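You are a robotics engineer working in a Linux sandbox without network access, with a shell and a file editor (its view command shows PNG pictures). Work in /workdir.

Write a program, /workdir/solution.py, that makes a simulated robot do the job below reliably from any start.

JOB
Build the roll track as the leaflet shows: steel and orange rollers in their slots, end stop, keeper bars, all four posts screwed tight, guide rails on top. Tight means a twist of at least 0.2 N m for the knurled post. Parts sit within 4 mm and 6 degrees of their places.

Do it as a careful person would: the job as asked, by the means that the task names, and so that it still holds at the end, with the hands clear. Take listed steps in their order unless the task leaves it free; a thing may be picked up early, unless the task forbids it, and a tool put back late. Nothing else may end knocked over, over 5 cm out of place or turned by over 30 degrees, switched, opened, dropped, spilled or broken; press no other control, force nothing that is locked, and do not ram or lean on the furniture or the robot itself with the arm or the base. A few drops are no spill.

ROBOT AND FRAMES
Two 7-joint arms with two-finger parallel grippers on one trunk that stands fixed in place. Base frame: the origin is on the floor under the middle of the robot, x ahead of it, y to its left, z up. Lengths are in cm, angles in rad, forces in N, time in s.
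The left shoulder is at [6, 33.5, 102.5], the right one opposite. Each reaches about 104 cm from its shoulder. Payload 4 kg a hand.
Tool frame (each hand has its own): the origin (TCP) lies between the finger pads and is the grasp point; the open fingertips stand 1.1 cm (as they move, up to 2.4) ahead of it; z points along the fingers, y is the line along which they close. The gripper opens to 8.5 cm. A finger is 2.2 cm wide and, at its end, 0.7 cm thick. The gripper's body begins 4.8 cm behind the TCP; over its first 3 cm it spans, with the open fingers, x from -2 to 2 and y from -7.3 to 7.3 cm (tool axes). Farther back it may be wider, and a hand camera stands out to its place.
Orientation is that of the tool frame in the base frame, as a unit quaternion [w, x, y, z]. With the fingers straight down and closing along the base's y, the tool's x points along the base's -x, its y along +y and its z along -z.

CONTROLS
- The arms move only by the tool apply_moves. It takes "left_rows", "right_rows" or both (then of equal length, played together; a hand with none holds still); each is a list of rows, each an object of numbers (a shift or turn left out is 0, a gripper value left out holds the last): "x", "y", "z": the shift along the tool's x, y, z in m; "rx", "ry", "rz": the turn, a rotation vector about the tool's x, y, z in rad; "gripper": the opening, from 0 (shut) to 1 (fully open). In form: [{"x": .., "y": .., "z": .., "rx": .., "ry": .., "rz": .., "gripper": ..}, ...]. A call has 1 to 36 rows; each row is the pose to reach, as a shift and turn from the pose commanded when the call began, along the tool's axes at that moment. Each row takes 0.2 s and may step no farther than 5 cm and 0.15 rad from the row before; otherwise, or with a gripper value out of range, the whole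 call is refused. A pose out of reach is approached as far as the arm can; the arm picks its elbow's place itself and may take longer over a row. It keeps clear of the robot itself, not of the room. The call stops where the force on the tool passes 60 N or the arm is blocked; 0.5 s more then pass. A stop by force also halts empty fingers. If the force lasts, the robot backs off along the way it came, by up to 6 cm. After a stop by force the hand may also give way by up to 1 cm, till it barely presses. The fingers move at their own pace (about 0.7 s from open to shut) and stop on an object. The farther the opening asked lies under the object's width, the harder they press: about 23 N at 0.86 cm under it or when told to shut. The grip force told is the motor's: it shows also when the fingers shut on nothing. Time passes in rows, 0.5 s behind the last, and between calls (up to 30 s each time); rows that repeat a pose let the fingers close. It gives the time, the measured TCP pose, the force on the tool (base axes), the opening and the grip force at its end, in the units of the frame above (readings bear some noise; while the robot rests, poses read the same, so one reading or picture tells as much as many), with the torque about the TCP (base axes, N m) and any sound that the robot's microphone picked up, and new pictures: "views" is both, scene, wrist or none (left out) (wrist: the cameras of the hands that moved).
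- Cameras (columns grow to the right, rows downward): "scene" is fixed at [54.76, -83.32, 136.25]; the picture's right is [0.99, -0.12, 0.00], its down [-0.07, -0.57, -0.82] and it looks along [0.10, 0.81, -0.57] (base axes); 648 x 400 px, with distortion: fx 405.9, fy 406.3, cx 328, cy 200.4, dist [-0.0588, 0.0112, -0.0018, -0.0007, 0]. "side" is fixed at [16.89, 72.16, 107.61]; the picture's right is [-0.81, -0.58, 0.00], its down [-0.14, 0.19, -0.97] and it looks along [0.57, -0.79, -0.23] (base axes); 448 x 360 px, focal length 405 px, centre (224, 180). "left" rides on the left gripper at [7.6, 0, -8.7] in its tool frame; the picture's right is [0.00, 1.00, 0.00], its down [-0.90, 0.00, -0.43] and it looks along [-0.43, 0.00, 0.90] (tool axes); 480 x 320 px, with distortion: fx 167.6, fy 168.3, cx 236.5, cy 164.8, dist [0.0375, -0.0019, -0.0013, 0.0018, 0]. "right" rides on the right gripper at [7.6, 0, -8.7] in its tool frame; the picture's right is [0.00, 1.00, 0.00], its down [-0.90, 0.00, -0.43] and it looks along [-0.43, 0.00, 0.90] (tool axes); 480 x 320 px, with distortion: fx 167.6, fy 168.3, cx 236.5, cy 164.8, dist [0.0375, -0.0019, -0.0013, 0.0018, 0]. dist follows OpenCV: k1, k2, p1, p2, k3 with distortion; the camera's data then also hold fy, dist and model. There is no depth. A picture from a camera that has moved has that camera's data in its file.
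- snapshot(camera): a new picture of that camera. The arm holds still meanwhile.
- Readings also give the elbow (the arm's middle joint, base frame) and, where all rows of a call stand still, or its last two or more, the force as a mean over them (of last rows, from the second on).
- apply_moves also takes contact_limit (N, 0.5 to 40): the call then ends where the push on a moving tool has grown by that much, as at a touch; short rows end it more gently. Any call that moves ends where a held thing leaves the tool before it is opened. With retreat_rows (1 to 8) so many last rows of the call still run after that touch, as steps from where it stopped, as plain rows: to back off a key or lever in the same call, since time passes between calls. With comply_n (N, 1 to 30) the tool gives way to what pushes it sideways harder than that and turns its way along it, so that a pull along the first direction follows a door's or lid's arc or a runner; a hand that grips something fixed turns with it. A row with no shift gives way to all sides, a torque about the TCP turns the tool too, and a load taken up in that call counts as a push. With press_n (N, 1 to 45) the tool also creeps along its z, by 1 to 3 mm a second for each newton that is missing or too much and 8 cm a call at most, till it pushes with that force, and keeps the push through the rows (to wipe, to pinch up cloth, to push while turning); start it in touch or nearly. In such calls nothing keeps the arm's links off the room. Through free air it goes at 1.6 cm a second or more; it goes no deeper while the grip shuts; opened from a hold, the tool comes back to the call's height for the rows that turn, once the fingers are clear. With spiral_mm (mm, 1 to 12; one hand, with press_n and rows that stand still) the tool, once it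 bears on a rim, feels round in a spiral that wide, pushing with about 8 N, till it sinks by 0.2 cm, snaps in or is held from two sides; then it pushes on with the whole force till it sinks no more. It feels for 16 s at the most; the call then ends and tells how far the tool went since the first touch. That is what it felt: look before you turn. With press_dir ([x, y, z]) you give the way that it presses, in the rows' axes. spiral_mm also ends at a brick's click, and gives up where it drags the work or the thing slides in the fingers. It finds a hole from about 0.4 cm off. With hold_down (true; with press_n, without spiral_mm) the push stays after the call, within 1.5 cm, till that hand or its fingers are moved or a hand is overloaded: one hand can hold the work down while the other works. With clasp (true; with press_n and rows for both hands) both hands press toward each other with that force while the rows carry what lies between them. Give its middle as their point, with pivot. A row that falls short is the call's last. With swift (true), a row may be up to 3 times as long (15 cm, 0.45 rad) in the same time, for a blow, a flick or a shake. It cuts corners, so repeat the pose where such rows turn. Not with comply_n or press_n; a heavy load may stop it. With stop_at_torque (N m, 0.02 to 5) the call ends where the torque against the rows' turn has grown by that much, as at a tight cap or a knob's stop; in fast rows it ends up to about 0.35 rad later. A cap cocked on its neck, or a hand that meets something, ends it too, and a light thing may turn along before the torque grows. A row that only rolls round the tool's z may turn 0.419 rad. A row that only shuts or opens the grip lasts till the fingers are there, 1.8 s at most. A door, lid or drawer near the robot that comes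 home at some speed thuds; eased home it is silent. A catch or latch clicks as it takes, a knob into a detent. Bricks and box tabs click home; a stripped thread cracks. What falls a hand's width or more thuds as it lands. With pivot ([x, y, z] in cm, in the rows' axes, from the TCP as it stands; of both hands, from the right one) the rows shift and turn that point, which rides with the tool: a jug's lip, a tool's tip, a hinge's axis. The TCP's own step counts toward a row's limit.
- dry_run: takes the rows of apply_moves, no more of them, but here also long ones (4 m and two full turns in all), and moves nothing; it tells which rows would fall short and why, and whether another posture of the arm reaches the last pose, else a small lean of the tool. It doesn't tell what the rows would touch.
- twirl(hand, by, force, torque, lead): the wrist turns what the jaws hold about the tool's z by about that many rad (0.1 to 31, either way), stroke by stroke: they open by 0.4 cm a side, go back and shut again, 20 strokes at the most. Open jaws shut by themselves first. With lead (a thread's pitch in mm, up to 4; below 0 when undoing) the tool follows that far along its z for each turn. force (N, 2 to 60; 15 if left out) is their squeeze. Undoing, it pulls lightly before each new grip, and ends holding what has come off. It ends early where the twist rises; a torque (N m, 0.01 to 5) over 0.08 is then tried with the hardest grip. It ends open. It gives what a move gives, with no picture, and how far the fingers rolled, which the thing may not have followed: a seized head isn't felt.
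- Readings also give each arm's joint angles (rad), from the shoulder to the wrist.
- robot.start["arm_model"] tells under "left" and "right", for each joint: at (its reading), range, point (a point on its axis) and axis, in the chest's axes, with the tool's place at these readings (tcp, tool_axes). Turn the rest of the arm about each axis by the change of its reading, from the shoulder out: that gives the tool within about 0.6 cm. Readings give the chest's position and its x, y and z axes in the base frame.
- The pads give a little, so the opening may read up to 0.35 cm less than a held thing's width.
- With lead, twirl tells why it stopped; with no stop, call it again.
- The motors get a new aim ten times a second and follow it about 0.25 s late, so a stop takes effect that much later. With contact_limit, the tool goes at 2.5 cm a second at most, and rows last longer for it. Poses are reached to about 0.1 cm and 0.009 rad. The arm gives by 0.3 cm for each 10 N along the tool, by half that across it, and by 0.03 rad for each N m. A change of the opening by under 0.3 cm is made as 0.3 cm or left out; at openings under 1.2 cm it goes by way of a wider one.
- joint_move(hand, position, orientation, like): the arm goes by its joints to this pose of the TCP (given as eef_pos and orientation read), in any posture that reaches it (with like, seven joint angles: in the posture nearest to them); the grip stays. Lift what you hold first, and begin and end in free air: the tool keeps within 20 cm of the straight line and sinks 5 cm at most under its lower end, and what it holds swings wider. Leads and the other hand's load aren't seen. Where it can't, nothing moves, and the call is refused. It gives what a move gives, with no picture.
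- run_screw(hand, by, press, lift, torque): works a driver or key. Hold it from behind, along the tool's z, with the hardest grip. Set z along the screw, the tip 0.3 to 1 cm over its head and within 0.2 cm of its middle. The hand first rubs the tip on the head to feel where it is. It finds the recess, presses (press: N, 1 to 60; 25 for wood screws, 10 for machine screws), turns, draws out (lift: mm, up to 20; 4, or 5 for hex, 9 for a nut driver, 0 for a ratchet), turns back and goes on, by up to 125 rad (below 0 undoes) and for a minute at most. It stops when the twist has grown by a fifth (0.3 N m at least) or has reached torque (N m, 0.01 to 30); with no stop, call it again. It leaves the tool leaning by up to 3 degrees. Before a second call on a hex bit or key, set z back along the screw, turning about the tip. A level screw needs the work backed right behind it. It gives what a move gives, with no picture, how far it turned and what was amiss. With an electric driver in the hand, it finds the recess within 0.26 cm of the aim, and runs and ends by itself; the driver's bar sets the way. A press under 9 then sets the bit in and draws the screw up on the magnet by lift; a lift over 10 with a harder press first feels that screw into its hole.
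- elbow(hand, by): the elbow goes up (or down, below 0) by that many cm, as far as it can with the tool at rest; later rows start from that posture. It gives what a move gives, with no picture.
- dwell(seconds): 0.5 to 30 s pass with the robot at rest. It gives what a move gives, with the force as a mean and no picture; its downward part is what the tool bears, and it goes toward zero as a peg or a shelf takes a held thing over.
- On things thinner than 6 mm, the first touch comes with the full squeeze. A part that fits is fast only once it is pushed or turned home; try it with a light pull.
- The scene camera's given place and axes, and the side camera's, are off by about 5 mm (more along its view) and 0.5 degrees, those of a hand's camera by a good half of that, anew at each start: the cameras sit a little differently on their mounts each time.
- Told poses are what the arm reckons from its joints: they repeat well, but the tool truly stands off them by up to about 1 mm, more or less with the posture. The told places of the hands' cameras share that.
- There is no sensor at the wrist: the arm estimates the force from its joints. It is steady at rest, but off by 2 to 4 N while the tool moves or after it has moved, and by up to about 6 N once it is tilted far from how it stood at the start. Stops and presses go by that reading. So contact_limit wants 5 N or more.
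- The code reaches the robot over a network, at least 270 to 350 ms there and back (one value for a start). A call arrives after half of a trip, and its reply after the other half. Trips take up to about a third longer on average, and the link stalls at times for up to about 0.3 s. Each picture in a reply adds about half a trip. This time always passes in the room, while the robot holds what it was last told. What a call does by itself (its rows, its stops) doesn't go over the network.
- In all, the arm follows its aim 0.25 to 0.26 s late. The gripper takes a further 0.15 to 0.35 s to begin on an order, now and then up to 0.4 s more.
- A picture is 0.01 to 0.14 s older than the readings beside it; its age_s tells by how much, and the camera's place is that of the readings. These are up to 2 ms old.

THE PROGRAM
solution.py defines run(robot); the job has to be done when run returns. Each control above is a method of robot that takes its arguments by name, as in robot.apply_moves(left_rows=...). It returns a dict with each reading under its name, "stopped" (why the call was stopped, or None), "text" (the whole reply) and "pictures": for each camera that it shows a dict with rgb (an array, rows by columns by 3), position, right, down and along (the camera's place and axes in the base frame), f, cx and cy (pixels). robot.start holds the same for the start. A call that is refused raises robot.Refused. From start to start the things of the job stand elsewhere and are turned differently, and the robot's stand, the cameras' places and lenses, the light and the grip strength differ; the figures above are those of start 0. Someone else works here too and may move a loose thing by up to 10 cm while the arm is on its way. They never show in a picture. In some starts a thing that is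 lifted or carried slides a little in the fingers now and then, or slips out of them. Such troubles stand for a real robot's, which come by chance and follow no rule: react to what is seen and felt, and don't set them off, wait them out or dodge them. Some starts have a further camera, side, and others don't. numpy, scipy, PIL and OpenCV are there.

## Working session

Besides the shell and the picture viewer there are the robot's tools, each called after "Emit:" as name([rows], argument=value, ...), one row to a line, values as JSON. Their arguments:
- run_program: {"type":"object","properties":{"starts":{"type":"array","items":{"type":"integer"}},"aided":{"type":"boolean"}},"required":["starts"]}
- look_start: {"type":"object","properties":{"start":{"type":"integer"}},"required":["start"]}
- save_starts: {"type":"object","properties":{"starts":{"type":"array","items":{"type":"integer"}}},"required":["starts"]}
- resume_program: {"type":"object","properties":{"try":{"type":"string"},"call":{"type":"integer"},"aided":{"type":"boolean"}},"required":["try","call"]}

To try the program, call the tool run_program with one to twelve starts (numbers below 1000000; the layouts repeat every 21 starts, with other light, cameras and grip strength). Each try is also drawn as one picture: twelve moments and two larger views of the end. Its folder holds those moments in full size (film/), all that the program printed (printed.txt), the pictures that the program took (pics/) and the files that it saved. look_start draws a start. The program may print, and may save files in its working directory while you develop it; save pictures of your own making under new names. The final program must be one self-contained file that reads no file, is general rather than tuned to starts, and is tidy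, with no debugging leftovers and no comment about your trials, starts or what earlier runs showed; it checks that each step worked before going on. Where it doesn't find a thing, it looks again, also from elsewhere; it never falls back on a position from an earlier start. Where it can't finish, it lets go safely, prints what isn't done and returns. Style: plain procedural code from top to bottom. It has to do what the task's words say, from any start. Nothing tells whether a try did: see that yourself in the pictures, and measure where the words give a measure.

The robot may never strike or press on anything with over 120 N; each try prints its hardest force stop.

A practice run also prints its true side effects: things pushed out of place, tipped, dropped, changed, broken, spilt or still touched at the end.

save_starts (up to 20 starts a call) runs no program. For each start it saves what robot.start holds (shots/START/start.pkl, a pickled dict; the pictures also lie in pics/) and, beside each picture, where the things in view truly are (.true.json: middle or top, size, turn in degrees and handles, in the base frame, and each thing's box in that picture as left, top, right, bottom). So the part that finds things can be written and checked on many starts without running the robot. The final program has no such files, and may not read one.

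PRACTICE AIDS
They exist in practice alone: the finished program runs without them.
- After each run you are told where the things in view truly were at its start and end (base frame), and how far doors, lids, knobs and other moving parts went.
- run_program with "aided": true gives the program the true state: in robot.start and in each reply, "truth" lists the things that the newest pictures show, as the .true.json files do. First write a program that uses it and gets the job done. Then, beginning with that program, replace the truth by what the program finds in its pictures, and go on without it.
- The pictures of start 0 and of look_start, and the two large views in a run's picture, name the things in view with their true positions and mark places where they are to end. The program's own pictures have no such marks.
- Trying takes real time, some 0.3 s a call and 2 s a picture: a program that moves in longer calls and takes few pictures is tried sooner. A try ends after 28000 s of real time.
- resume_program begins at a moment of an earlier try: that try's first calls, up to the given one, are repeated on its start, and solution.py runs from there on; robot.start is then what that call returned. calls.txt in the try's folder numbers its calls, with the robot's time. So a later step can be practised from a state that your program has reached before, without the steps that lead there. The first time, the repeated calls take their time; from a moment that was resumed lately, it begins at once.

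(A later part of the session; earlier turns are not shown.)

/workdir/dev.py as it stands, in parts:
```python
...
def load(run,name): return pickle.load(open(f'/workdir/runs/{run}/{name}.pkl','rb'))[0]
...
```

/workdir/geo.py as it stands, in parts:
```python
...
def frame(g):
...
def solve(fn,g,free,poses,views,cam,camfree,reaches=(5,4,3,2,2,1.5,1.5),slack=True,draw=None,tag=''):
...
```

View /workdir/start0/pics/000_scene.png

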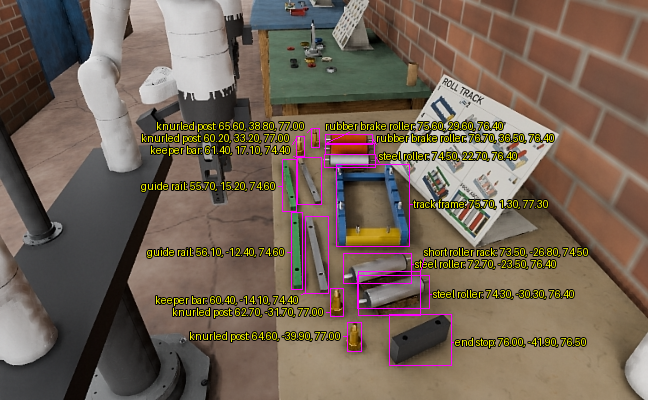

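```bash
mkdir -p /workdir/src; cd /workdir; cat > src/a_shapes.py <<'EOF'
"""Builds the roll track. Lengths are in cm, angles in rad, poses are 4 x 4 matrices in the base frame.

The parts are found and measured by fitting their shapes to the pictures of the hand cameras.
The frame's far side lies beyond an upright hand, so the frame is drawn near for the work
and pushed back afterwards.
"""
import cv2
import numpy as np
from scipy.spatial.transform import Rotation

inv = np.linalg.inv
norm = np.linalg.norm
rad = np.radians

SIDE = {"left": 1, "right": -1}
BENCH = 74.0
world = {}


# ---------------------------------------------------------------- poses

def rigid(shift=(0, 0, 0), turn=(0, 0, 0)):
    pose = np.eye(4)
    pose[:3, :3] = Rotation.from_rotvec(np.array(turn, float)).as_matrix()
    pose[:3, 3] = shift
    return pose


def flat(x, y, z, yaw=0.0):
    return rigid((x, y, z), (0, 0, yaw))


def apply(pose, points):
    return np.asarray(points, float) @ pose[:3, :3].T + pose[:3, 3]


def turn_of(pose):
    return Rotation.from_matrix(pose[:3, :3]).as_rotvec()


def yaw_of(pose):
    return np.arctan2(pose[1, 0], pose[0, 0])


def wrap(angle):
    return (angle + np.pi) % (2 * np.pi) - np.pi


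def raised(pose, by):
    return rigid((0, 0, by)) @ pose


# ---------------------------------------------------------------- the kit

def box(centre, size, colour):
    return np.array(centre, float), np.array(size, float) / 2, None, colour


def rod(centre, diameter, length, axis, colour):
    half = np.full(3, diameter / 2)
    half[axis] = length / 2
    return np.array(centre, float), half, axis, colour


def bar(length, width, height, holes, colour):
    return [box((0, 0, height / 2), (length, width, height), colour)] + [
        rod((x, 0, z), 0.93, 0.004, 2, "hole") for x in (-holes, holes) for z in (0, height)]


def roller(colour):
    return [rod((0, 0, 0), 3.6, 11.4, 0, colour), rod((0, 0, 0), 3.2, 12.0, 0, "dark"),
            rod((0, 0, 0), 0.8, 15.6, 0, "steel")]


# The frame's x runs from its blue end to its yellow end.
SLOTS = [-12.2 + 5.4 * i for i in range(5)]
STUDS = (-9.5, 6.7)
SIDES = (-7.1, 7.1)
TEETH = [-15.4] + [slot + s for slot in SLOTS for s in (-0.47, 0.47)] + [15.4]
SHAPES = {
    "frame": [box((0, y, 1.875), (30.8, 1.6, 3.75), "blue") for y in SIDES]
    + [box(((a + b) / 2, y, 4.175), (b - a, 1.6, 0.85), "blue")
       for y in SIDES for a, b in zip(TEETH[::2], TEETH[1::2])]
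    + [rod((x, y, 5.6), 0.8, 2.0, 2, "steel") for y in SIDES for x in STUDS]
    + [box((13.9, 0, 1.55), (3.0, 12.6, 3.1), "yellow"), box((-14.2, 0, 0.75), (2.4, 12.6, 1.5), "blue")]
    + [rod((13.9, y, 4.025), 0.64, 1.85, 2, "steel") for y in (-3.5, 3.5)],
    "steel roller": roller("steel"),
    "orange roller": roller("orange"),
    "end stop": bar(11.0, 2.2, 5.0, 3.5, "dark"),
    "keeper bar": bar(25.2, 1.6, 0.9, 8.1, "steel"),
    "guide rail": bar(25.2, 1.6, 1.2, 8.1, "green"),
    "post": [rod((0, 0, 0.75), 2.6, 1.5, 2, "brass"), rod((0, 0, 2.95), 1.46, 2.9, 2, "brass"),
             rod((0, 0, 5.2), 0.66, 1.6, 2, "brass")],
}
COUNTS = {"frame": 1, "steel roller": 3, "orange roller": 2, "end stop": 1,
          "keeper bar": 2, "guide rail": 2, "post": 4}


def fingertip(width):
    """How far the fingertips stand ahead of the TCP."""
    return np.sqrt(5.71 ** 2 - (width / 2 - 0.5) ** 2) - 3.3


def gripper_shape(width):
    tip = fingertip(width)
    shape = [box((0, 0, -6.4), (4.4, 14.6, 3.4), "hand")]
    for side in (-1, 1):
        shape += [box((0, side * (width / 2 + 0.35), tip - 0.4), (2.2, 0.7, 0.8), "hand"),
                  box((0, side * (width / 2 + 0.7), tip - 2.3), (2.2, 1.4, 3.0), "hand"),
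                  box((0, side * (width / 2 + 1.6), tip - 5.4), (3.8, 3.2, 3.2), "hand")]
    return shape


def corners(solid):
    signs = np.array([(x, y, z) for x in (-1, 1) for y in (-1, 1) for z in (-1, 1)])
    return solid[0] + signs * solid[1]


def extent(kind, pose=np.eye(4)):
    points = apply(pose, np.vstack([corners(solid) for solid in SHAPES[kind]]))
    return points.min(0), points.max(0)


EOF
cat > src/b_vision.py <<'EOF'
# ---------------------------------------------------------------- pictures

def ramp(value, low, high):
    return np.clip((value - low) / (high - low), 0, 1)


def camera(view):
    return view["slack"] @ view["told"] @ world["mount"][view["hand"]]


def pixels(view, points):
    """Pixels of points that are given in the camera's axes."""
    depth = np.maximum(points[..., 2], 1e-3)
    x, y = np.clip(points[..., 0] / depth, -2.2, 2.2), np.clip(points[..., 1] / depth, -2.2, 2.2)
    k1, k2, p1, p2 = view["dist"][:4]
    r = x * x + y * y
    scale = 1 + k1 * r + k2 * r * r
    return np.stack([x * scale + 2 * p1 * x * y + p2 * (r + 2 * x * x),
                     y * scale + p1 * (r + 2 * y * y) + 2 * p2 * x * y], -1) * view["focal"] + view["centre"]


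def project(view, points):
    return pixels(view, apply(inv(camera(view)), points))


def sample(image, places, method=cv2.INTER_LINEAR):
    return cv2.remap(image, places.astype(np.float32), None, method)


def bench_grid(height, step=0.25):
    x, y = np.meshgrid(np.arange(40, 100, step), np.arange(-72, 72, step), indexing="ij")
    return np.stack([x, y, np.full_like(x, BENCH + height)], -1)


def make_view(hand, picture, tool, width):
    """A picture with its camera, the pixels that the gripper leaves open, and a map for each colour."""
    told = np.eye(4)
    told[:3, :3] = Rotation.from_matrix(np.array([picture[k] for k in ("right", "down", "along")]).T).as_matrix()
    told[:3, 3] = picture["position"]
    rgb = picture["rgb"].astype(np.float32)
    view = {"hand": hand, "told": told, "slack": np.eye(4), "image": cv2.GaussianBlur(rgb, (0, 0), 0.6),
            "focal": np.array([picture["f"], picture.get("fy", picture["f"])]),
            "centre": np.array([picture["cx"], picture["cy"]]), "dist": picture.get("dist", np.zeros(5))}
    hidden = np.ones(rgb.shape[:2], np.uint8)
    hidden[2:-2, 2:-2] = 0
    for solid in gripper_shape(width):
        outline = project(view, apply(tool, corners(solid))).round().astype(np.int32)
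        cv2.fillConvexPoly(hidden, cv2.convexHull(outline), 1)
    view["open"] = 1 - cv2.dilate(hidden, np.ones((7, 7), np.uint8)).astype(np.float32)

    # Colours are judged against the bench top, which takes out the light and the camera's cast.
    log = np.log(cv2.GaussianBlur(rgb, (0, 0), 0.9) + 8)
    tones = np.dstack([log[..., 0] - log[..., 1], log[..., 2] - log[..., 1], log.max(2)])
    places = project(view, bench_grid(0, 1.0)[12:50, 14:-14])
    seen = sample(tones, places)[sample(view["open"], places) > 0.99]
    bench = world["bench tone"].setdefault(hand, np.median(seen, 0))
    alike = seen[norm((seen - bench)[:, :2], axis=1) < 0.08]
    red, blue, light = np.moveaxis(tones - (np.median(alike, 0) if len(alike) > 30 else bench), 2, 0)
    grey = ramp(blue - red, 0.07, 0.15) * ramp(red, -0.3, -0.2)
    view["colours"] = {
        "blue": ramp(-red, 0.15, 0.3) * ramp(blue, 0.15, 0.3),
        "green": ramp(-red, 0.15, 0.35) * ramp(-blue, -0.08, 0.05),
        "orange": ramp(red, 0.33, 0.5),
        "brass": ramp(-blue, 0.3, 0.5) * ramp(-red, -0.48, -0.36) * ramp(red, -0.1, 0.02),
        "yellow": ramp(-blue, 0.12, 0.25) * ramp(light, -0.4, -0.15) * ramp(-np.abs(red), -0.3, -0.18),
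        "steel": grey * ramp(light, -1.0, -0.6),
        "dark": grey * ramp(-light, 0.2, 0.45),
        "bench": ramp(-np.hypot(red, blue), -0.08, -0.04) * ramp(light, -0.7, -0.4),
    }
    return view


# ---------------------------------------------------------------- fitting shapes to pictures

def cast(parts, origin, rays):
    """Depth, colour and surface normal of what each ray meets first."""
    depth = np.full(len(rays), 1e9)
    colours = np.full(len(rays), "", "U8")
    normals = np.zeros((len(rays), 3))
    for part in parts:
        start, local = apply(inv(part["pose"]), origin), rays @ part["pose"][:3, :3] + 1e-12
        ends = (np.array(BOUNDS[part["kind"]])[:, None] - start) / local
        index = np.flatnonzero(ends.min(0).max(1) <= ends.max(0).min(1))
        way = local[index]
        for centre, half, axis, colour in SHAPES[part["kind"]] if len(index) else ():
            offset = start - centre
            ends = np.array([(-half - offset) / way, (half - offset) / way])
            near, far = ends.min(0), ends.max(0)
            if axis is None:
                enter, leave, normal = near.max(1), far.min(1), np.eye(3)[near.argmax(1)]
            else:
                across = np.arange(3) != axis
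                radius = half[across][0]
                a, b = (way[:, across] ** 2).sum(1), way[:, across] @ offset[across]
                square = b * b - a * (offset[across] @ offset[across] - radius ** 2)
                root = np.sqrt(np.maximum(square, 0))
                enter = np.maximum((-b - root) / a, near[:, axis])
                leave = np.minimum(np.where(square > 0, (root - b) / a, -1e9), far[:, axis])
                normal = np.where((enter > near[:, axis])[:, None],
                                  (offset + way * enter[:, None]) * across / radius, np.eye(3)[axis])
            hit = (enter <= leave) & (enter > 0) & (enter < depth[index] - 1e-6)
            depth[index[hit]], colours[index[hit]] = enter[hit], colour
            normals[index[hit]] = normal[hit] @ part["pose"][:3, :3].T
    return depth, colours, normals


def outline(kind, eye, gap):
    """Points and tangents along a shape's edges, and along its contours as seen from eye."""
    def spread(length, least):
        count = max(least, int(length / gap))
        return (np.arange(count)[:, None] + 0.5) / max(count, 1) * 2 - 1

    axes = np.eye(3)
    points, tangents = [], []
    for centre, half, axis, _ in SHAPES[kind]:
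        for a in range(3) if axis is None else [axis]:
            b, c = (a + 1) % 3, (a + 2) % 3
            if axis is None:
                offsets = [s * half[b] * axes[b] + t * half[c] * axes[c] for s in (-1, 1) for t in (-1, 1)]
            else:
                look = eye - centre
                opening = np.arccos(min(1, half[b] / (np.hypot(look[b], look[c]) + 1e-9)))
                offsets = [half[b] * (np.cos(t) * axes[b] + np.sin(t) * axes[c])
                           for t in np.arctan2(look[c], look[b]) + np.array([-opening, opening])]
                t = np.pi * spread(6.3 * half[b], 16)
                for end in (-half[a], half[a]) if half[a] > 0.01 else (0,):
                    points.append(centre + end * axes[a] + half[b] * (np.cos(t) * axes[b] + np.sin(t) * axes[c]))
                    tangents.append(np.cos(t) * axes[c] - np.sin(t) * axes[b])
            for offset in offsets:
                steps = spread(2 * half[a], 2 if axis is None else 0) * (half[a] - 0.1)
                points.append(centre + offset + steps * axes[a])
                tangents.append(np.tile(axes[a], (len(steps), 1)))
    return np.vstack(points), np.vstack(tangents)


def visible_edges(part, view, scene):
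    """A part's edge points that the view shows: places in the part, normals in the picture, colours on both sides."""
    eye = camera(view)[:3, 3]
    pose = part["pose"]
    gap = np.clip(norm(eye - pose[:3, 3]) / 70, 0.2, 0.6)
    local, tangents = outline(part["kind"], apply(inv(pose), eye), gap)
    points, tangents = apply(pose, local), tangents @ pose[:3, :3].T
    places = project(view, points)
    distance = norm(points - eye, axis=1)
    rays = (points - eye) / distance[:, None]
    aside = np.cross(rays, tangents)
    keep = (sample(view["open"], places[None])[0] > 0.99) & (norm(aside, axis=1) > 0.25)
    local, points, tangents, places, distance, rays, aside = (
        v[keep] for v in (local, points, tangents, places, distance, rays, aside))
    aside /= norm(aside, axis=1)[:, None] * view["focal"][0]
    depth, colours, faces = cast(scene, eye, np.vstack([rays, rays - aside, rays + aside]))
    depth, colours, faces = depth.reshape(3, -1), colours.reshape(3, -1), faces.reshape(3, -1, 3)
    keep = (depth[0] > distance - 0.06) & (np.abs(depth[1:] - distance).min(0) < 0.9)
    keep &= depth[1:].min(0) > distance - 1.5
    keep &= ((colours[1] != colours[2]) | (np.abs((faces[1] * faces[2]).sum(1)) < 0.8)
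             | (np.abs(depth[1] - depth[2]) > 1.5))
    normals = (project(view, points + 0.01 * tangents) - places)[:, ::-1] * (-1, 1)
    normals /= norm(normals, axis=1)[:, None] + 1e-12
    return local[keep], normals[keep], colours[1][keep], colours[2][keep]


def colour_step(view, lines, behind, ahead):
    """How well each spot on the search lines shows the change from one colour to the other."""
    step = np.zeros(lines.shape[:2])
    for name in set(behind) | set(ahead):
        if name in view["colours"]:
            sign = (ahead == name).astype(float) - (behind == name)
            step += sign[:, None] * sample(view["colours"][name], lines)
    sides = np.isin(behind, list(view["colours"])).astype(int) + np.isin(ahead, list(view["colours"]))
    return (step[:, 6:] - step[:, :-6]) / np.maximum(sides, 1)[:, None]


def find_edges(view, places, normals, behind, ahead, reach):
    """Offset along each normal to the picture's edge, and its weight: by colour from afar, then by contrast."""
    offsets = np.arange(-reach - 2, reach + 2.01, 0.5)
    lines = places[:, None] + offsets[:, None] * normals[:, None]
    if reach > 3:
        strength = colour_step(view, lines, behind, ahead)
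    else:
        along = normals[:, None, ::-1] * (1, -1)
        image = sum(sample(view["image"], lines + k * along, cv2.INTER_CUBIC) for k in (-1, 0, 1)) / 3
        strength = norm(image[:, 4:-2] - image[:, 2:-4], axis=2) / 25
    offsets = offsets[3:-3]
    peaks = (strength[:, 1:-1] >= strength[:, :-2]) & (strength[:, 1:-1] > strength[:, 2:])
    merit = np.where(peaks, strength[:, 1:-1] * np.exp(-0.5 * (offsets[1:-1] / reach) ** 2), 0)
    best = merit.argmax(1) + 1
    a, b, c = (strength[np.arange(len(best)), best + k] for k in (-1, 0, 1))
    found = offsets[best] + np.clip(0.25 * (a - c) / np.minimum(a - 2 * b + c, -1e-6), -0.5, 0.5)
    return found, (merit.max(1) > 0) * np.clip(b, 0, 1) / (1 + (found / (0.4 * reach)) ** 2)


def fit(parts, views, freedom, pivot=None, mounts=False, reaches=(9, 7, 5, 4, 2.5, 2, 1.5, 1.5)):
    """Moves the parts till their edges lie on those in the views; with mounts, the cameras' mounts too.

    freedom is the doubt in shift and turn about pivot (left out: about each part's own place).
    """
    scene = parts + [p for p in world["parts"] if not any(p is q for q in parts)]
    pivots = [rigid(p["pose"][:3, 3]) if pivot is None else pivot for p in parts]
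    doubt = np.array([freedom] * len(parts) + [np.array([0.3] * 3 + [0.006] * 3) * (1 if mounts else 1e-4)] * 2
                     + [np.array([0.04] * 3 + [0.0005] * 3) * (1 if mounts else 1e-3)] * len(views)).ravel()
    total = np.zeros(len(doubt))
    edges = {}
    for stage, reach in enumerate(reaches):
        matrix, vector = np.diag(doubt ** -2), -total * doubt ** -2
        for v, view in enumerate(views):
            eye = camera(view)
            for i, part in enumerate(parts):
                if stage % 2 == 0:
                    edges[v, i] = visible_edges(part, view, scene)
                local, normals, behind, ahead = edges[v, i]
                if len(local) < 4:
                    continue
                points = apply(part["pose"], local)
                places = project(view, points)
                offsets, weights = find_edges(view, places, normals, behind, ahead, reach)
                slope = np.stack([((project(view, points + d) - places) * normals).sum(1)
                                  for d in np.eye(3) * 1e-3], 1) * 1e3
                rows = np.zeros((len(points), len(doubt)))
                for block, about, sign in ((i, pivots[i], 1), (len(parts) + (view["hand"] == "left"), eye, -1),
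                                           (len(parts) + 2 + v, rigid(eye[:3, 3]), -1)):
                    rows[:, 6 * block:6 * block + 3] = sign * slope @ about[:3, :3]
                    rows[:, 6 * block + 3:6 * block + 6] = sign * np.cross(points - about[:3, 3], slope) @ about[:3, :3]
                matrix += rows.T @ (rows * weights[:, None])
                vector += rows.T @ (weights * offsets)
        step = np.linalg.solve(matrix, vector)
        total += step
        nudges = [rigid(s[:3], s[3:]) for s in step.reshape(-1, 6)]
        for part, about, nudge in zip(parts, pivots, nudges):
            part["pose"] = about @ nudge @ inv(about) @ part["pose"]
        if mounts:
            for view, nudge in zip(views, nudges[len(parts) + 2:]):
                about = rigid(camera(view)[:3, 3])
                view["slack"] = about @ nudge @ inv(about) @ view["slack"]
            for hand, nudge in zip(("right", "left"), nudges[len(parts):]):
                world["mount"][hand] = world["mount"][hand] @ nudge


def match(part, views):
    """How well the views show the part at its pose, from 0 to 1."""
    scene = [part] + [p for p in world["parts"] if p is not part]
    scores = []
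    for view in views:
        local, normals, behind, ahead = visible_edges(part, view, scene)
        keep = (behind != ahead) & (behind != "hole") & (ahead != "hole")
        if keep.any():
            places = project(view, apply(part["pose"], local[keep]))
            lines = places[:, None] + np.arange(-2.5, 2.6, 0.5)[:, None] * normals[keep, None]
            scores += list(ramp(colour_step(view, lines, behind[keep], ahead[keep]).max(1), 0.1, 0.5))
    return sum(scores) / (len(scores) + 8)


BOUNDS = {kind: (extent(kind)[0] - 0.01, extent(kind)[1] + 0.01) for kind in SHAPES}
ON_BENCH = (2.0, 2.0, 0.02, 1e-4, 1e-4, 0.2)

EOF
cat > t_cls.py <<'EOF'
import pickle,sys
exec(open('src/a_shapes.py').read()+open('src/b_vision.py').read())
def tool_of(r,h):
    q=r[h+'_orientation'];T=np.eye(4);T[:3,:3]=Rotation.from_quat([*q[1:],q[0]]).as_matrix();T[:3,3]=r[h+'_eef_pos'];return T
def reset(): world.update({'mount':{h:np.eye(4) for h in SIDE},'bench tone':{},'parts':[]})
PAL=dict(blue=(255,0,0),green=(0,255,0),orange=(0,0,255),brass=(0,160,255),yellow=(0,255,255),steel=(255,255,255),dark=(200,0,200),bench=(60,90,60))
def show(v):
    c=sum(v['colours'][k][...,None]*np.array(PAL[k]) for k in PAL).clip(0,255)
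    im=v['image'][:,:,::-1].copy();e=cv2.morphologyEx(v['open'],cv2.MORPH_GRADIENT,np.ones((2,2)))>0;im[e]=(0,0,255)
    return np.hstack([im,c]).astype('u1')
if __name__=='__main__':
    ims=[]
    for s,i,h in((3,0,'left'),(11,2,'right'),(18,3,'left'),(18,1,'right'),(3,3,'right'),(11,1,'left')):
        reset();rs=pickle.load(open(f'runs/007_start{s}/survey.pkl','rb'))
        for r in rs:
            world['bench tone']={};make_view(h,r['pictures'][h],tool_of(r,h),r[h+'_width']);print(world['bench tone'][h].round(3),end=' ')
        print()
        r=rs[i];ims.append(show(make_view(h,r['pictures'][h],tool_of(r,h),r[h+'_width'])))
    cv2.imwrite('pics/a.png',np.hstack([np.vstack(ims[:3]),np.vstack(ims[3:])]))
EOF
python3 t_cls.py
```

```text
[ 0.098 -0.151  5.066] [ 0.098 -0.154  5.111] [ 0.097 -0.15   5.127] [ 0.094 -0.143  5.069] 
[ 0.055 -0.091  5.128] [ 0.057 -0.102  5.089] [ 0.055 -0.094  5.134] [ 0.054 -0.092  5.146] 
[ 0.1   -0.139  5.106] [ 0.101 -0.144  5.083] [ 0.101 -0.141  5.099] [ 0.094 -0.132  5.125] 
[ 0.063 -0.111  5.001] [ 0.071 -0.127  4.986] [ 0.064 -0.114  5.014] [ 0.062 -0.11   5.045] 
[ 0.079 -0.141  4.938] [ 0.082 -0.152  4.915] [ 0.079 -0.143  4.962] [ 0.078 -0.14   5.015] 
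[ 0.028 -0.095  5.034] [ 0.029 -0.097  5.007] [ 0.029 -0.096  5.053] [ 0.026 -0.089  5.094] 
```

View /workdir/pics/a.png

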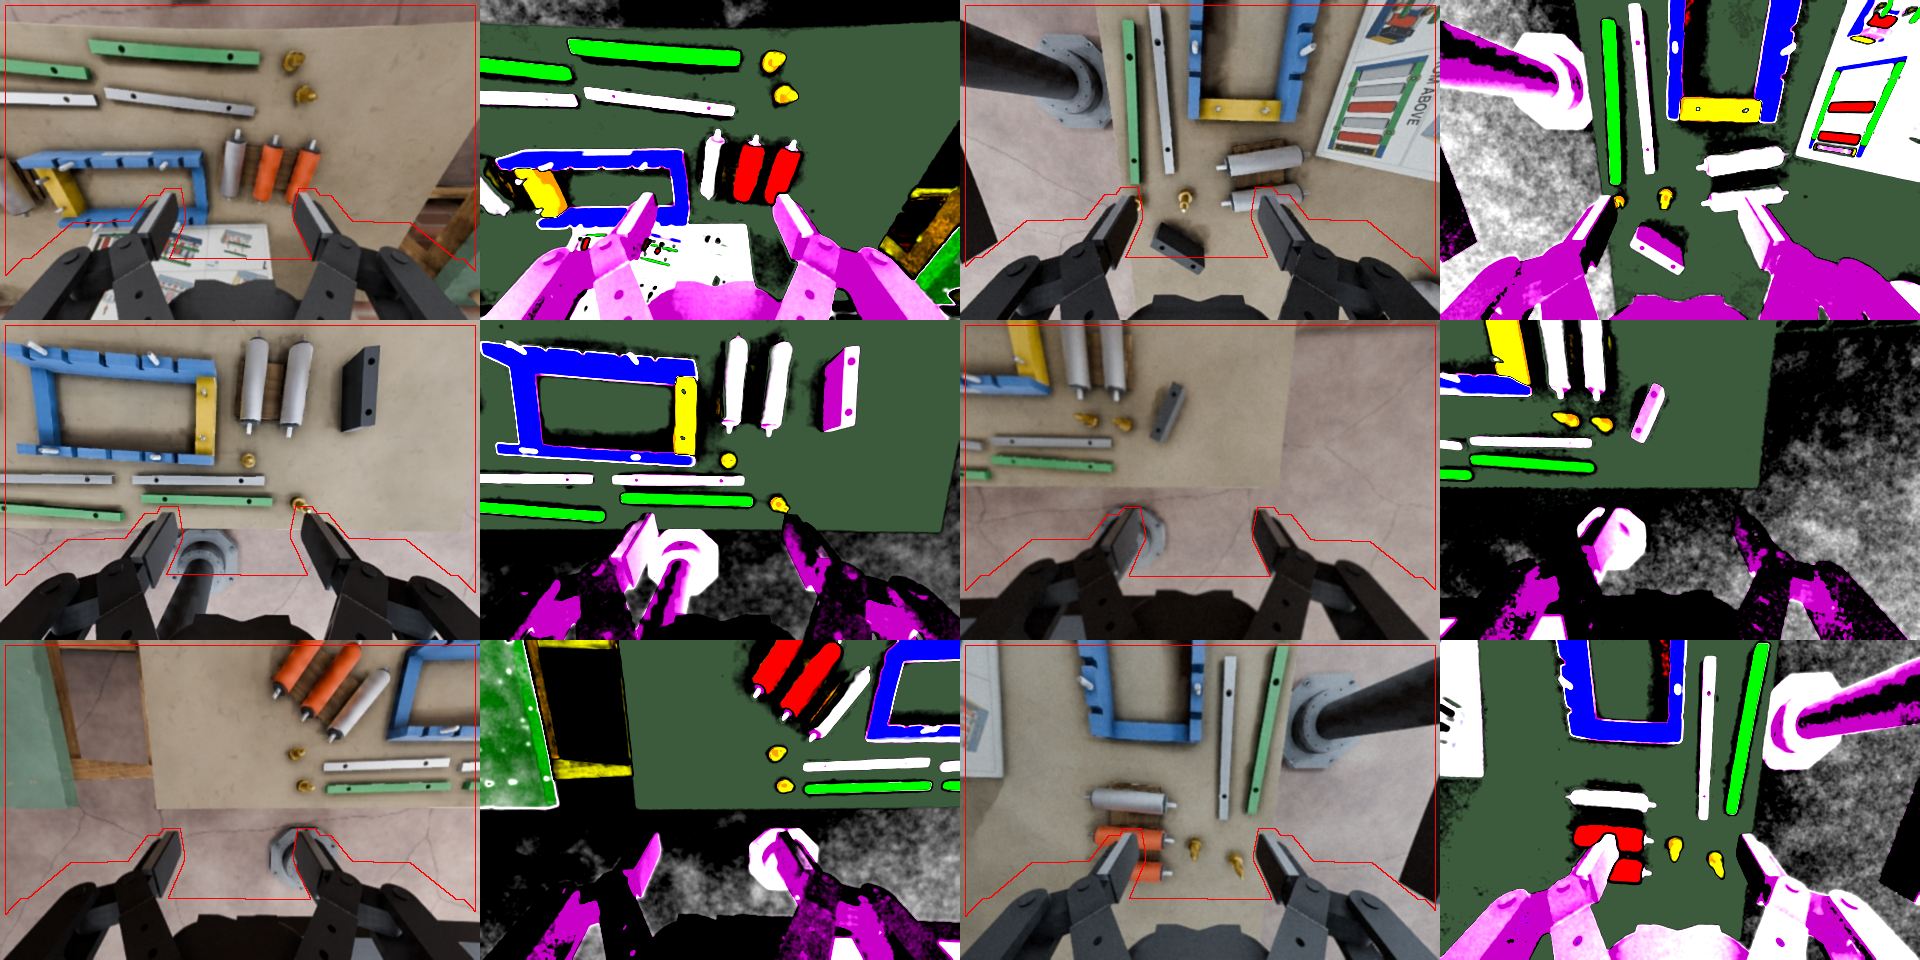

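```bash
cd /workdir; python3 - <<'EOF'
import re
a=open('src/a_shapes.py').read()
a=a.replace('bar(11.0, 2.2, 5.0, 3.5, "dark")','bar(11.0, 2.2, 5.0, 3.5, "iron")').replace('box((0, 0, -6.4), (4.4, 14.6, 3.4), "hand")','box((0, 0, -6.6), (4.0, 14.6, 3.0), "hand")')
a=a.rstrip()+'''


def filling(solid):
    """Points throughout a solid."""
    centre, half, axis, _ = solid
    points = np.stack(np.meshgrid(*[np.linspace(-h, h, 2 + int(h / 0.25)) for h in half]), -1).reshape(-1, 3)
    if axis is not None:
        across = np.arange(3) != axis
        points[:, across] /= np.maximum(norm(points[:, across] / half[across], axis=1), 1)[:, None]
    return centre + points


BOUNDS = {kind: extent(kind) for kind in SHAPES}
BODIES = {kind: np.vstack([filling(solid) for solid in SHAPES[kind]]) for kind in SHAPES}


def body(part):
    return apply(part["pose"], BODIES[part["kind"]])


def middle(part):
    return apply(part["pose"], np.mean(BOUNDS[part["kind"]], 0))


def others(*parts):
    return [p for p in world["parts"] if not any(p is q for q in parts)]


def clearance(shape, pose, points):
    """The least distance from the points to a shape; below 0 where they lie in it."""
    local = apply(inv(pose), points)
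    least = 99.0
    for centre, half, axis, _ in shape:
        beyond = np.abs(local - centre) - half
        if axis is not None:
            across = np.arange(3) != axis
            beyond = np.c_[beyond[:, axis], norm((local - centre)[:, across], axis=1) - half[across][0]]
        least = np.min(norm(np.maximum(beyond, 0), axis=1) + np.minimum(beyond.max(1), 0), initial=least)
    return least


'''
open('src/a_shapes.py','w').write(a)
b=open('src/b_vision.py').read()
b=b[:b.index('BOUNDS = {')]
b=b.replace('''"steel": grey * ramp(light, -1.0, -0.6),''','''"steel": grey * ramp(light, -1.3, -0.9),
        "iron": grey * ramp(-light, -0.1, 0.15),''').replace('''"dark": grey * ramp(-light, 0.2, 0.45),''','''"dark": grey * ramp(-light, 0.5, 0.9),''')
b=b.replace('''scene = parts + [p for p in world["parts"] if not any(p is q for q in parts)]''','scene = parts + others(*parts)').replace('''scene = [part] + [p for p in world["parts"] if p is not part]''','scene = [part] + others(part)')
b+='''# ---------------------------------------------------------------- finding parts

def rests(kind):
    """The ways in which a part can lie, the proper one first: its pose over the bench and the doubt in it."""
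    firm = (2.0, 2.0, 0.03, 1e-4, 1e-4, 0.2)
    if "roller" in kind:
        return [(rigid((0, 0, 2.3)), (2.0, 2.0, 0.3, 1e-4, 1e-4, 0.2))]
    turns = {"frame": [], "post": [(0, rad(104), 0)], "end stop": [(np.pi / 2, 0, 0), (0, np.pi / 2, 0)]}
    poses = [np.eye(4)] + [rigid(turn=turn) for turn in turns.get(kind, [(np.pi / 2, 0, 0)])]
    return [(raised(pose, -apply(pose, BODIES[kind])[:, 2].min()), firm) for pose in poses]


def bench_map(views, colour, height):
    """How much each place at this height over the bench shows the colour, and whether it is in view."""
    total = seen = 0
    for view in views:
        places = project(view, bench_grid(height))
        weight = sample(view["open"], places)
        total, seen = total + weight * sample(view["colours"][colour], places), seen + weight
    return total / np.maximum(seen, 1), np.minimum(seen, 1)


def guesses(kind, rest, views, near, radius):
    """Poses at which the part's footprint fits the colour map, the best first."""
    colour = SHAPES[kind][0][3]
    span = int(norm(np.abs(extent(kind, rest)).max(0)[:2]) * 4) + 7
    x, y = np.meshgrid(*[np.arange(-span, span + 1) / 4] * 2, indexing="ij")
    eye = np.array([0, 0, 1e4])
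    rays = np.c_[x.ravel(), y.ravel(), np.zeros(x.size)] - eye
    depth, colours, _ = cast([{"kind": kind, "pose": rest}], eye, rays / 1e4)
    inside = (colours == colour).reshape(x.shape).astype(np.float32)
    ring = cv2.dilate(inside, np.ones((11, 11))) - cv2.dilate(inside, np.ones((3, 3)))
    shown, seen = bench_map(views, colour, 0.6 * np.mean(1e4 - depth[colours == colour]))
    yaws = np.arange(0, 360, 360 if np.allclose(inside, inside.T) else 4)
    scores = []
    for yaw in yaws:
        means = []
        for mask in (inside, ring):
            kernel = cv2.warpAffine(mask, cv2.getRotationMatrix2D((span, span), float(yaw), 1), mask.shape) / mask.sum()
            means.append(cv2.filter2D(shown, -1, kernel) / np.maximum(cv2.filter2D(seen, -1, kernel), 0.7))
        scores.append(means[0] - 0.8 * means[1])
    grid = bench_grid(0)
    best, turn = np.max(scores, 0), np.argmax(scores, 0)
    best[norm(grid[..., :2] - near[:2], axis=2) > radius] = 0
    while best.max() > 0.25:
        cell = np.unravel_index(best.argmax(), best.shape)
        best[norm(grid - grid[cell], axis=2) < 2.5] = 0
        for flip in (0, np.pi) if kind == "frame" else (0,):
            yield flat(*grid[cell], rad(yaws[turn[cell]]) + flip) @ rest


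def find(part, views, near, radius, upright=True):
    """Searches the views for the part, apart from all known parts; sets its pose if it is found."""
    kind, before = part["kind"], part["pose"]
    taken = np.vstack([np.zeros((0, 3))] + [body(p) for p in others(part) if "seat" not in p])
    found = []
    for rest, freedom in rests(kind)[:1 if upright else None]:
        tried = 0
        for guess in guesses(kind, rest, views, near, radius):
            part["pose"] = guess
            if clearance(SHAPES[kind], guess, taken) > -0.4:
                fit([part], views, freedom)
                if clearance(SHAPES[kind], part["pose"], taken) > -0.25:
                    found.append((match(part, views), part["pose"]))
                tried += 1
            if tried == 4 or (tried > 1 and any(score > 0.8 for score, _ in found)):
                break
    score, pose = max(found, key=lambda f: f[0], default=(0, before))
    note("find", kind, [round(s, 2) for s, _ in found], pose[:3, 3].round(2))
    part["pose"] = pose if score > 0.55 else before
    return score > 0.55


'''
open('src/b_vision.py','w').write(b)
EOF
cat > t_sv.py <<'EOF'
from t_cls import *
import t_cls,time
t_cls.note=lambda *a:None if len(sys.argv)<3 else print(*a)
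def draw(v,parts=None,k=2):
    im=cv2.resize(v['image'],None,fx=k,fy=k,interpolation=cv2.INTER_CUBIC)[:,:,::-1].clip(0,255).astype('u1').copy()
    for p in parts or world['parts']:
        l=visible_edges(p,v,world['parts'])[0]
        for q in project(v,apply(p['pose'],l)): im[int(round((q[1]+.5)*k-.5)),int(round((q[0]+.5)*k-.5))]=(0,0,255)
    return im
def cmp(truth):
    for p in world['parts']:
        m=middle(p);t=min(truth,key=lambda t:norm(m-t['centre'])+9*('rack' in t['name']))
        print(f"{p['kind']:14s}{t['name']:20s}",(m-t['centre']).round(2),round(np.degrees(yaw_of(p['pose'])),1),t['yaw'])
if __name__=='__main__':
  for s in sys.argv[1].split(','):
    reset();rs=pickle.load(open(f'runs/007_start{s}/survey.pkl','rb'));t0=time.time()
    V=[make_view(h,r['pictures'][h],tool_of(r,h),r[h+'_width']) for r in rs for h in SIDE]
    for kind,n in COUNTS.items():
        for i in range(n):
            p=dict(kind=kind,pose=np.eye(4))
            if find(p,V,np.array([65,0]),70): world['parts'].append(p)
    t1=time.time()
    fit(world['parts'],V,(1,1,.05,1e-4,1e-4,.1),mounts=True,reaches=(4,4,2.5,2.5,2,1.5,1.5,1.5))
    print(t1-t0,time.time()-t1,[(h,m[:3,3].round(2),turn_of(m).round(4)) for h,m in world['mount'].items()],[round(match(p,V),2) for p in world['parts']])
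    cmp([t for r in rs for t in r['truth']])
EOF
python3 t_sv.py 3 v
```

```text
find frame [np.float64(0.8), np.float64(0.36)] [ 7.818e+01 -4.000e-02  7.387e+01]
find steel roller [np.float64(0.7), np.float64(0.57), np.float64(0.66), np.float64(0.32)] [ 76.94 -29.96  75.58]
find steel roller [np.float64(0.57), np.float64(0.66), np.float64(0.42), np.float64(0.38)] [73.07 21.32 75.85]
find steel roller [np.float64(0.57), np.float64(0.42), np.float64(0.41), np.float64(0.23)] [ 77.16 -22.92  75.48]
find orange roller [np.float64(0.79), np.float64(0.76), np.float64(0.78), np.float64(0.76)] [74.08 28.29 75.98]
find orange roller [np.float64(0.76), np.float64(0.76), np.float64(0.75), np.float64(0.26)] [75.08 35.29 75.91]
find end stop [np.float64(0.73), np.float64(0.46), np.float64(0.59), np.float64(0.06)] [ 66.22 -39.74  73.99]
find keeper bar [np.float64(0.92), np.float64(0.92)] [ 61.02 -14.46  73.99]
find keeper bar [np.float64(0.92), np.float64(0.81)] [61.2  12.61 73.93]
find guide rail [np.float64(0.94), np.float64(0.9)] [54.27 12.82 73.95]
find guide rail [np.float64(0.9), np.float64(0.87)] [ 56.4  -14.09  73.97]
find post [np.float64(0.69), np.float64(0.65), np.float64(0.44), np.float64(0.47)] [60.04 33.02 73.99]
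find post [np.float64(0.65), np.float64(0.44), np.float64(0.47)] [55.35 30.32 74.  ]
find post [np.float64(0.44), np.float64(0.47)] [ 65.79 -23.53  73.99]
find post [np.float64(0.44), np.float64(0.47)] [ 65.79 -23.53  73.99]
34.14166975021362 1.5635664463043213 [('left', array([ 0.04, -0.12, -0.15]), array([-0.0053,  0.0047, -0.0028])), ('right', array([ 0.2 ,  0.08, -0.36]), array([-0.0065, -0.0014, -0.0046]))] [np.float64(0.85), np.float64(0.71), np.float64(0.65), np.float64(0.6), np.float64(0.82), np.float64(0.77), np.float64(0.7), np.float64(0.97), np.float64(0.97), np.float64(0.98), np.float64(0.98), np.float64(0.76), np.float64(0.7)]
frame         track frame          [ 0.04 -0.08 -0.22] -89.3 -89.0
steel roller  steel roller         [ 0.08 -0.19 -0.77] -1.3 -92.0
steel roller  steel roller         [-0.1  -0.05 -0.46] 172.3 -98.0
steel roller  steel roller         [ 0.22 -0.12 -0.85] 178.4 -92.0
orange roller rubber brake roller  [-0.02  0.02 -0.36] 172.1 -98.0
orange roller rubber brake roller  [-0.03  0.11 -0.43] 172.0 -98.0
end stop      end stop             [-0.02  0.07 -0.09] -26.8 -117.0
keeper bar    keeper bar           [0.02 0.   0.01] 90.0 -90.0
keeper bar    keeper bar           [-0.03 -0.02 -0.05] 83.9 -96.0
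guide rail    guide rail           [ 0.02 -0.04 -0.09] 87.6 -93.0
guide rail    guide rail           [ 0.    0.02 -0.06] -93.5 -93.0
post          knurled post         [-0.01 -0.12 -0.05] -1.6 -77.0
post          knurled post         [-0.09 -0.14 -0.01] 0.6 -108.0
```

```bash
cd /workdir; cat >> t_sv.py <<'EOF'
    cv2.imwrite('pics/a.png',np.vstack([np.hstack([draw(V[i],k=3)[:600,200:1240] for i in r]) for r in ((1,3),(5,7))]))
EOF
python3 t_sv.py 3 >/dev/null
```

```text
(no output)
```

View /workdir/pics/a.png

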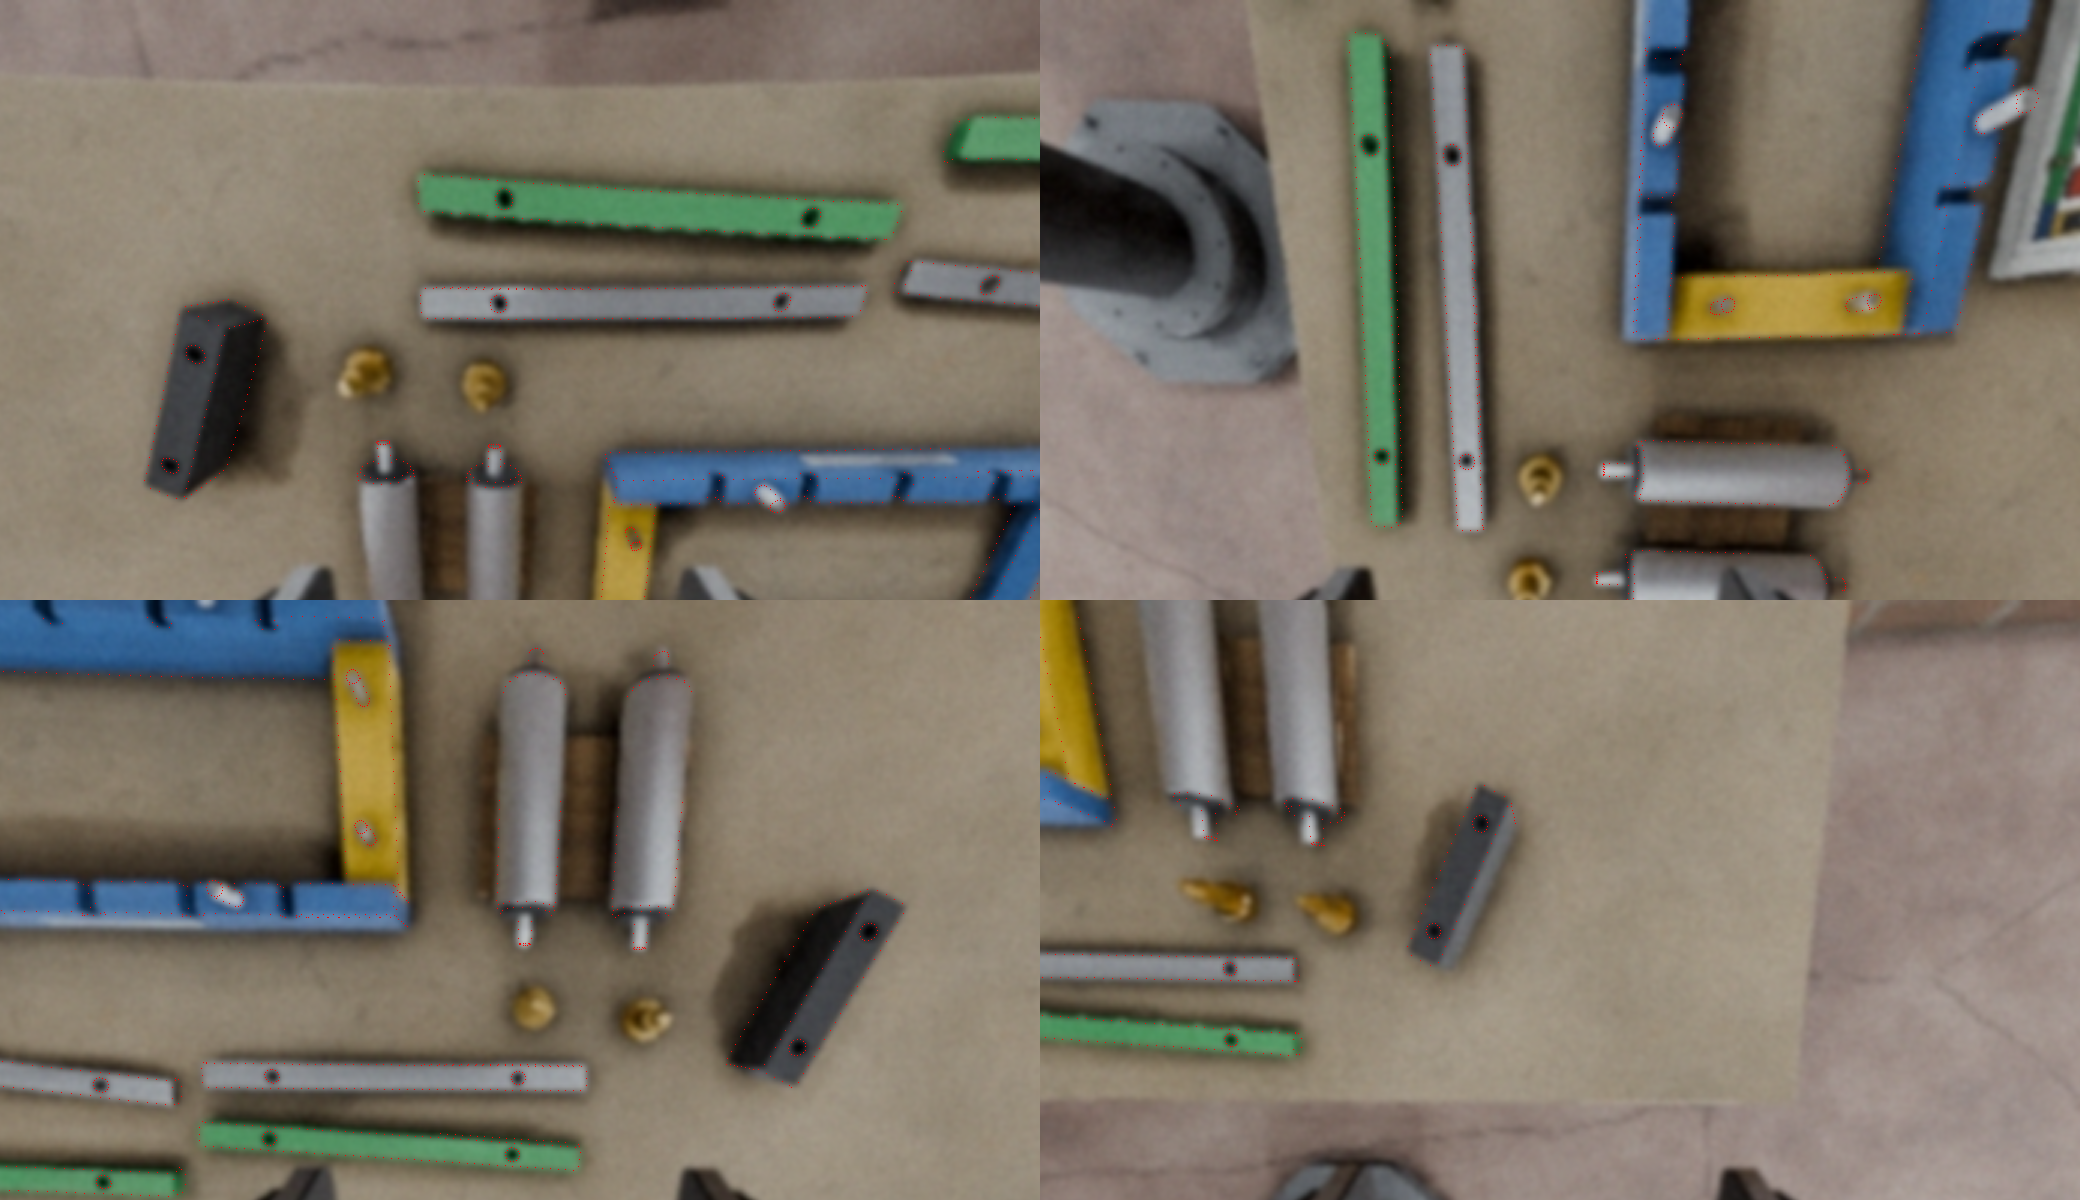

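```bash
cd /workdir; python3 - <<'EOF'
b=open('src/b_vision.py').read()
i=b.index('def bench_map');j=b.index('def find(')
b=b[:i]+'''def bench_map(views, colour, height, unseen):
    """How much each place at this height over the bench shows the colour."""
    total, seen = 0.01 * unseen, 0.01
    for view in views:
        places = project(view, bench_grid(height))
        weight = sample(view["open"], places)
        total, seen = total + weight * sample(view["colours"][colour], places), seen + weight
    return total / seen


def guesses(kind, rest, views, near, radius):
    """Poses at which the part's footprint fits the colour map, the best first."""
    colour = SHAPES[kind][0][3]
    span = int(norm(np.abs(extent(kind, rest)).max(0)[:2]) * 4) + 7
    x, y = np.meshgrid(*[np.arange(-span, span + 1) / 4] * 2, indexing="ij")
    eye = np.array([0, 0, 1e4])
    rays = np.c_[x.ravel(), y.ravel(), np.zeros(x.size)] - eye
    depth, colours, _ = cast([{"kind": kind, "pose": rest}], eye, rays / 1e4)
    inside = (colours == colour).reshape(x.shape).astype(np.float32)
    ring = cv2.dilate(inside, np.ones((11, 11))) - cv2.dilate(inside, np.ones((3, 3)))
    kernel = inside / inside.sum() - 0.8 * ring / ring.sum()
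    shown = bench_map(views, colour, 0.6 * np.mean(1e4 - depth[colours == colour]), 0.3)
    yaws = np.arange(0.0, 180 if np.allclose(inside, inside[::-1]) else 360, 4)
    scores = [cv2.filter2D(shown, -1, cv2.warpAffine(kernel, cv2.getRotationMatrix2D((span, span), yaw, 1), x.shape))
              for yaw in yaws]
    grid = bench_grid(0)
    best, turn = np.max(scores, 0), np.argmax(scores, 0)
    best[norm(grid[..., :2] - near[:2], axis=2) > radius] = 0
    while best.max() > 0.25:
        cell = np.unravel_index(best.argmax(), best.shape)
        best[norm(grid - grid[cell], axis=2) < 2.5] = 0
        for flip in (0, np.pi) if kind == "frame" else (0,):
            yield flat(*grid[cell], rad(yaws[turn[cell]]) + flip) @ rest


'''+b[j:]
b=b.replace("(2.0, 2.0, 0.3, 1e-4, 1e-4, 0.2)","(2.0, 2.0, 0.1, 1e-4, 1e-4, 0.2)").replace("rigid((0, 0, 2.3))","rigid((0, 0, 2.35))").replace("firm = (2.0, 2.0, 0.03,","firm = (2.0, 2.0, 0.01,")
b=b.replace('''    keep = (sample(view["open"], places[None])[0] > 0.99) & (norm(aside, axis=1) > 0.25)''','''    keep = (sample(view["open"], places[None])[0] > 0.99) & (norm(aside, axis=1) > 0.25) & (distance < 48)''')
b=b.replace('[round(s, 2) for s, _ in found]','[round(float(s), 2) for s, _ in found]')
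open('src/b_vision.py','w').write(b)
t=open('t_sv.py').read()
i=t.index('    for kind,n in');j=t.index('    print(t1')
t=t[:i]+'''    for kinds in (('frame','keeper bar','guide rail'),('orange roller','end stop','steel roller','post')):
        for kind in kinds:
          for i in range(COUNTS[kind]):
            p=dict(kind=kind,pose=np.eye(4))
            if find(p,V,np.array([65,0]),70): world['parts'].append(p)
        t1=time.time()
        fit(world['parts'],V,(1,1,.005,1e-4,1e-4,.1),mounts=True,reaches=(4,4,2.5,2.5,2,1.5,1.5,1.5))
'''+t[j:]
t=t.replace("[round(match(p,V),2)","[round(float(match(p,V)),2)").replace("    cmp([t","    if len(sys.argv)>2: cmp([t")
open('t_sv.py','w').write(t)
EOF
python3 t_sv.py 3 v; python3 t_sv.py 11,18
```

```text
find frame [0.8, 0.4, 0.37, 0.34] [7.814e+01 1.000e-02 7.400e+01]
find keeper bar [0.94, 0.93] [61.2 12.6 74. ]
find keeper bar [0.93, 0.92] [ 61.03 -14.44  74.  ]
find guide rail [0.96, 0.94] [54.28 12.82 74.  ]
find guide rail [0.94, 0.89] [ 56.42 -14.12  74.  ]
find orange roller [0.84, 0.78] [73.9  28.27 76.39]
find orange roller [0.78, 0.77, 0.78, 0.13] [74.88 35.21 76.34]
find end stop [0.7, 0.57, 0.29, 0.33] [ 66.36 -39.94  74.  ]
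find steel roller [0.75, 0.66, 0.65, 0.29] [ 76.77 -30.03  76.29]
find steel roller [0.66, 0.65, 0.34, 0.24] [ 76.91 -23.02  76.34]
find steel roller [0.65, 0.34, 0.23, 0.16] [72.92 21.34 76.34]
find post [0.77, 0.77, 0.55, 0.62] [55.16 30.59 74.  ]
find post [0.77, 0.55, 0.62] [59.86 33.3  74.  ]
find post [0.55, 0.62] [ 65.54 -23.52  74.  ]
find post [0.55] [ 64.82 -30.27  74.  ]
12.140645265579224 1.368342399597168 [('left', array([ 0.06, -0.07, -0.34]), array([-0.0054,  0.004 , -0.0028])), ('right', array([ 0.14,  0.1 , -0.54]), array([-0.0079,  0.0003, -0.0045]))] [0.88, 0.97, 0.98, 0.98, 0.98, 0.84, 0.77, 0.7, 0.75, 0.66, 0.65, 0.76, 0.76, 0.62]
frame         track frame          [ 0.02 -0.08 -0.01] -89.3 -89.0
keeper bar    keeper bar           [-0.06 -0.01  0.05] 83.9 -96.0
keeper bar    keeper bar           [-0.01 -0.03  0.05] 90.0 -90.0
guide rail    guide rail           [-0.02 -0.03 -0.  ] 87.6 -93.0
guide rail    guide rail           [-0.04 -0.01  0.  ] 86.5 -93.0
orange roller rubber brake roller  [-0.08  0.01 -0.01] 172.2 -98.0
orange roller rubber brake roller  [-0.11  0.06 -0.06] 172.1 -98.0
end stop      end stop             [-0.02 -0.01  0.  ] 153.2 -117.0
steel roller  steel roller         [-0.09 -0.06 -0.11] -1.4 -92.0
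steel roller  steel roller         [-0.06 -0.04 -0.06] 178.6 -92.0
steel roller  steel roller         [-0.16 -0.04 -0.06] 172.2 -98.0
post          knurled post         [-0.15 -0.07  0.  ] -1.1 -108.0
post          knurled post         [-0.04 -0.05  0.  ] 3.4 -77.0
post          knurled post         [-0.06 -0.06  0.  ] 6.1 -92.0
10.994210958480835 1.5131731033325195 [('left', array([ 0.  , -0.09, -0.1 ]), array([-0.0041, -0.0006,  0.0018])), ('right', array([-0.04,  0.09,  0.61]), array([-0.0025, -0.0041, -0.0009]))] [0.94, 0.96, 0.92, 0.98, 0.98, 0.79, 0.75, 0.92, 0.66, 0.64, 0.62, 0.67, 0.68, 0.62]
10.930677890777588 1.5360751152038574 [('left', array([ 0.03,  0.04, -0.46]), array([-0.0018, -0.0028, -0.0012])), ('right', array([ 0.03, -0.13,  0.28]), array([-0.0015, -0.0028, -0.003 ]))] [0.95, 0.97, 0.98, 0.98, 0.98, 0.83, 0.81, 0.83, 0.85, 0.78, 0.61, 0.78, 0.74, 0.7]
```

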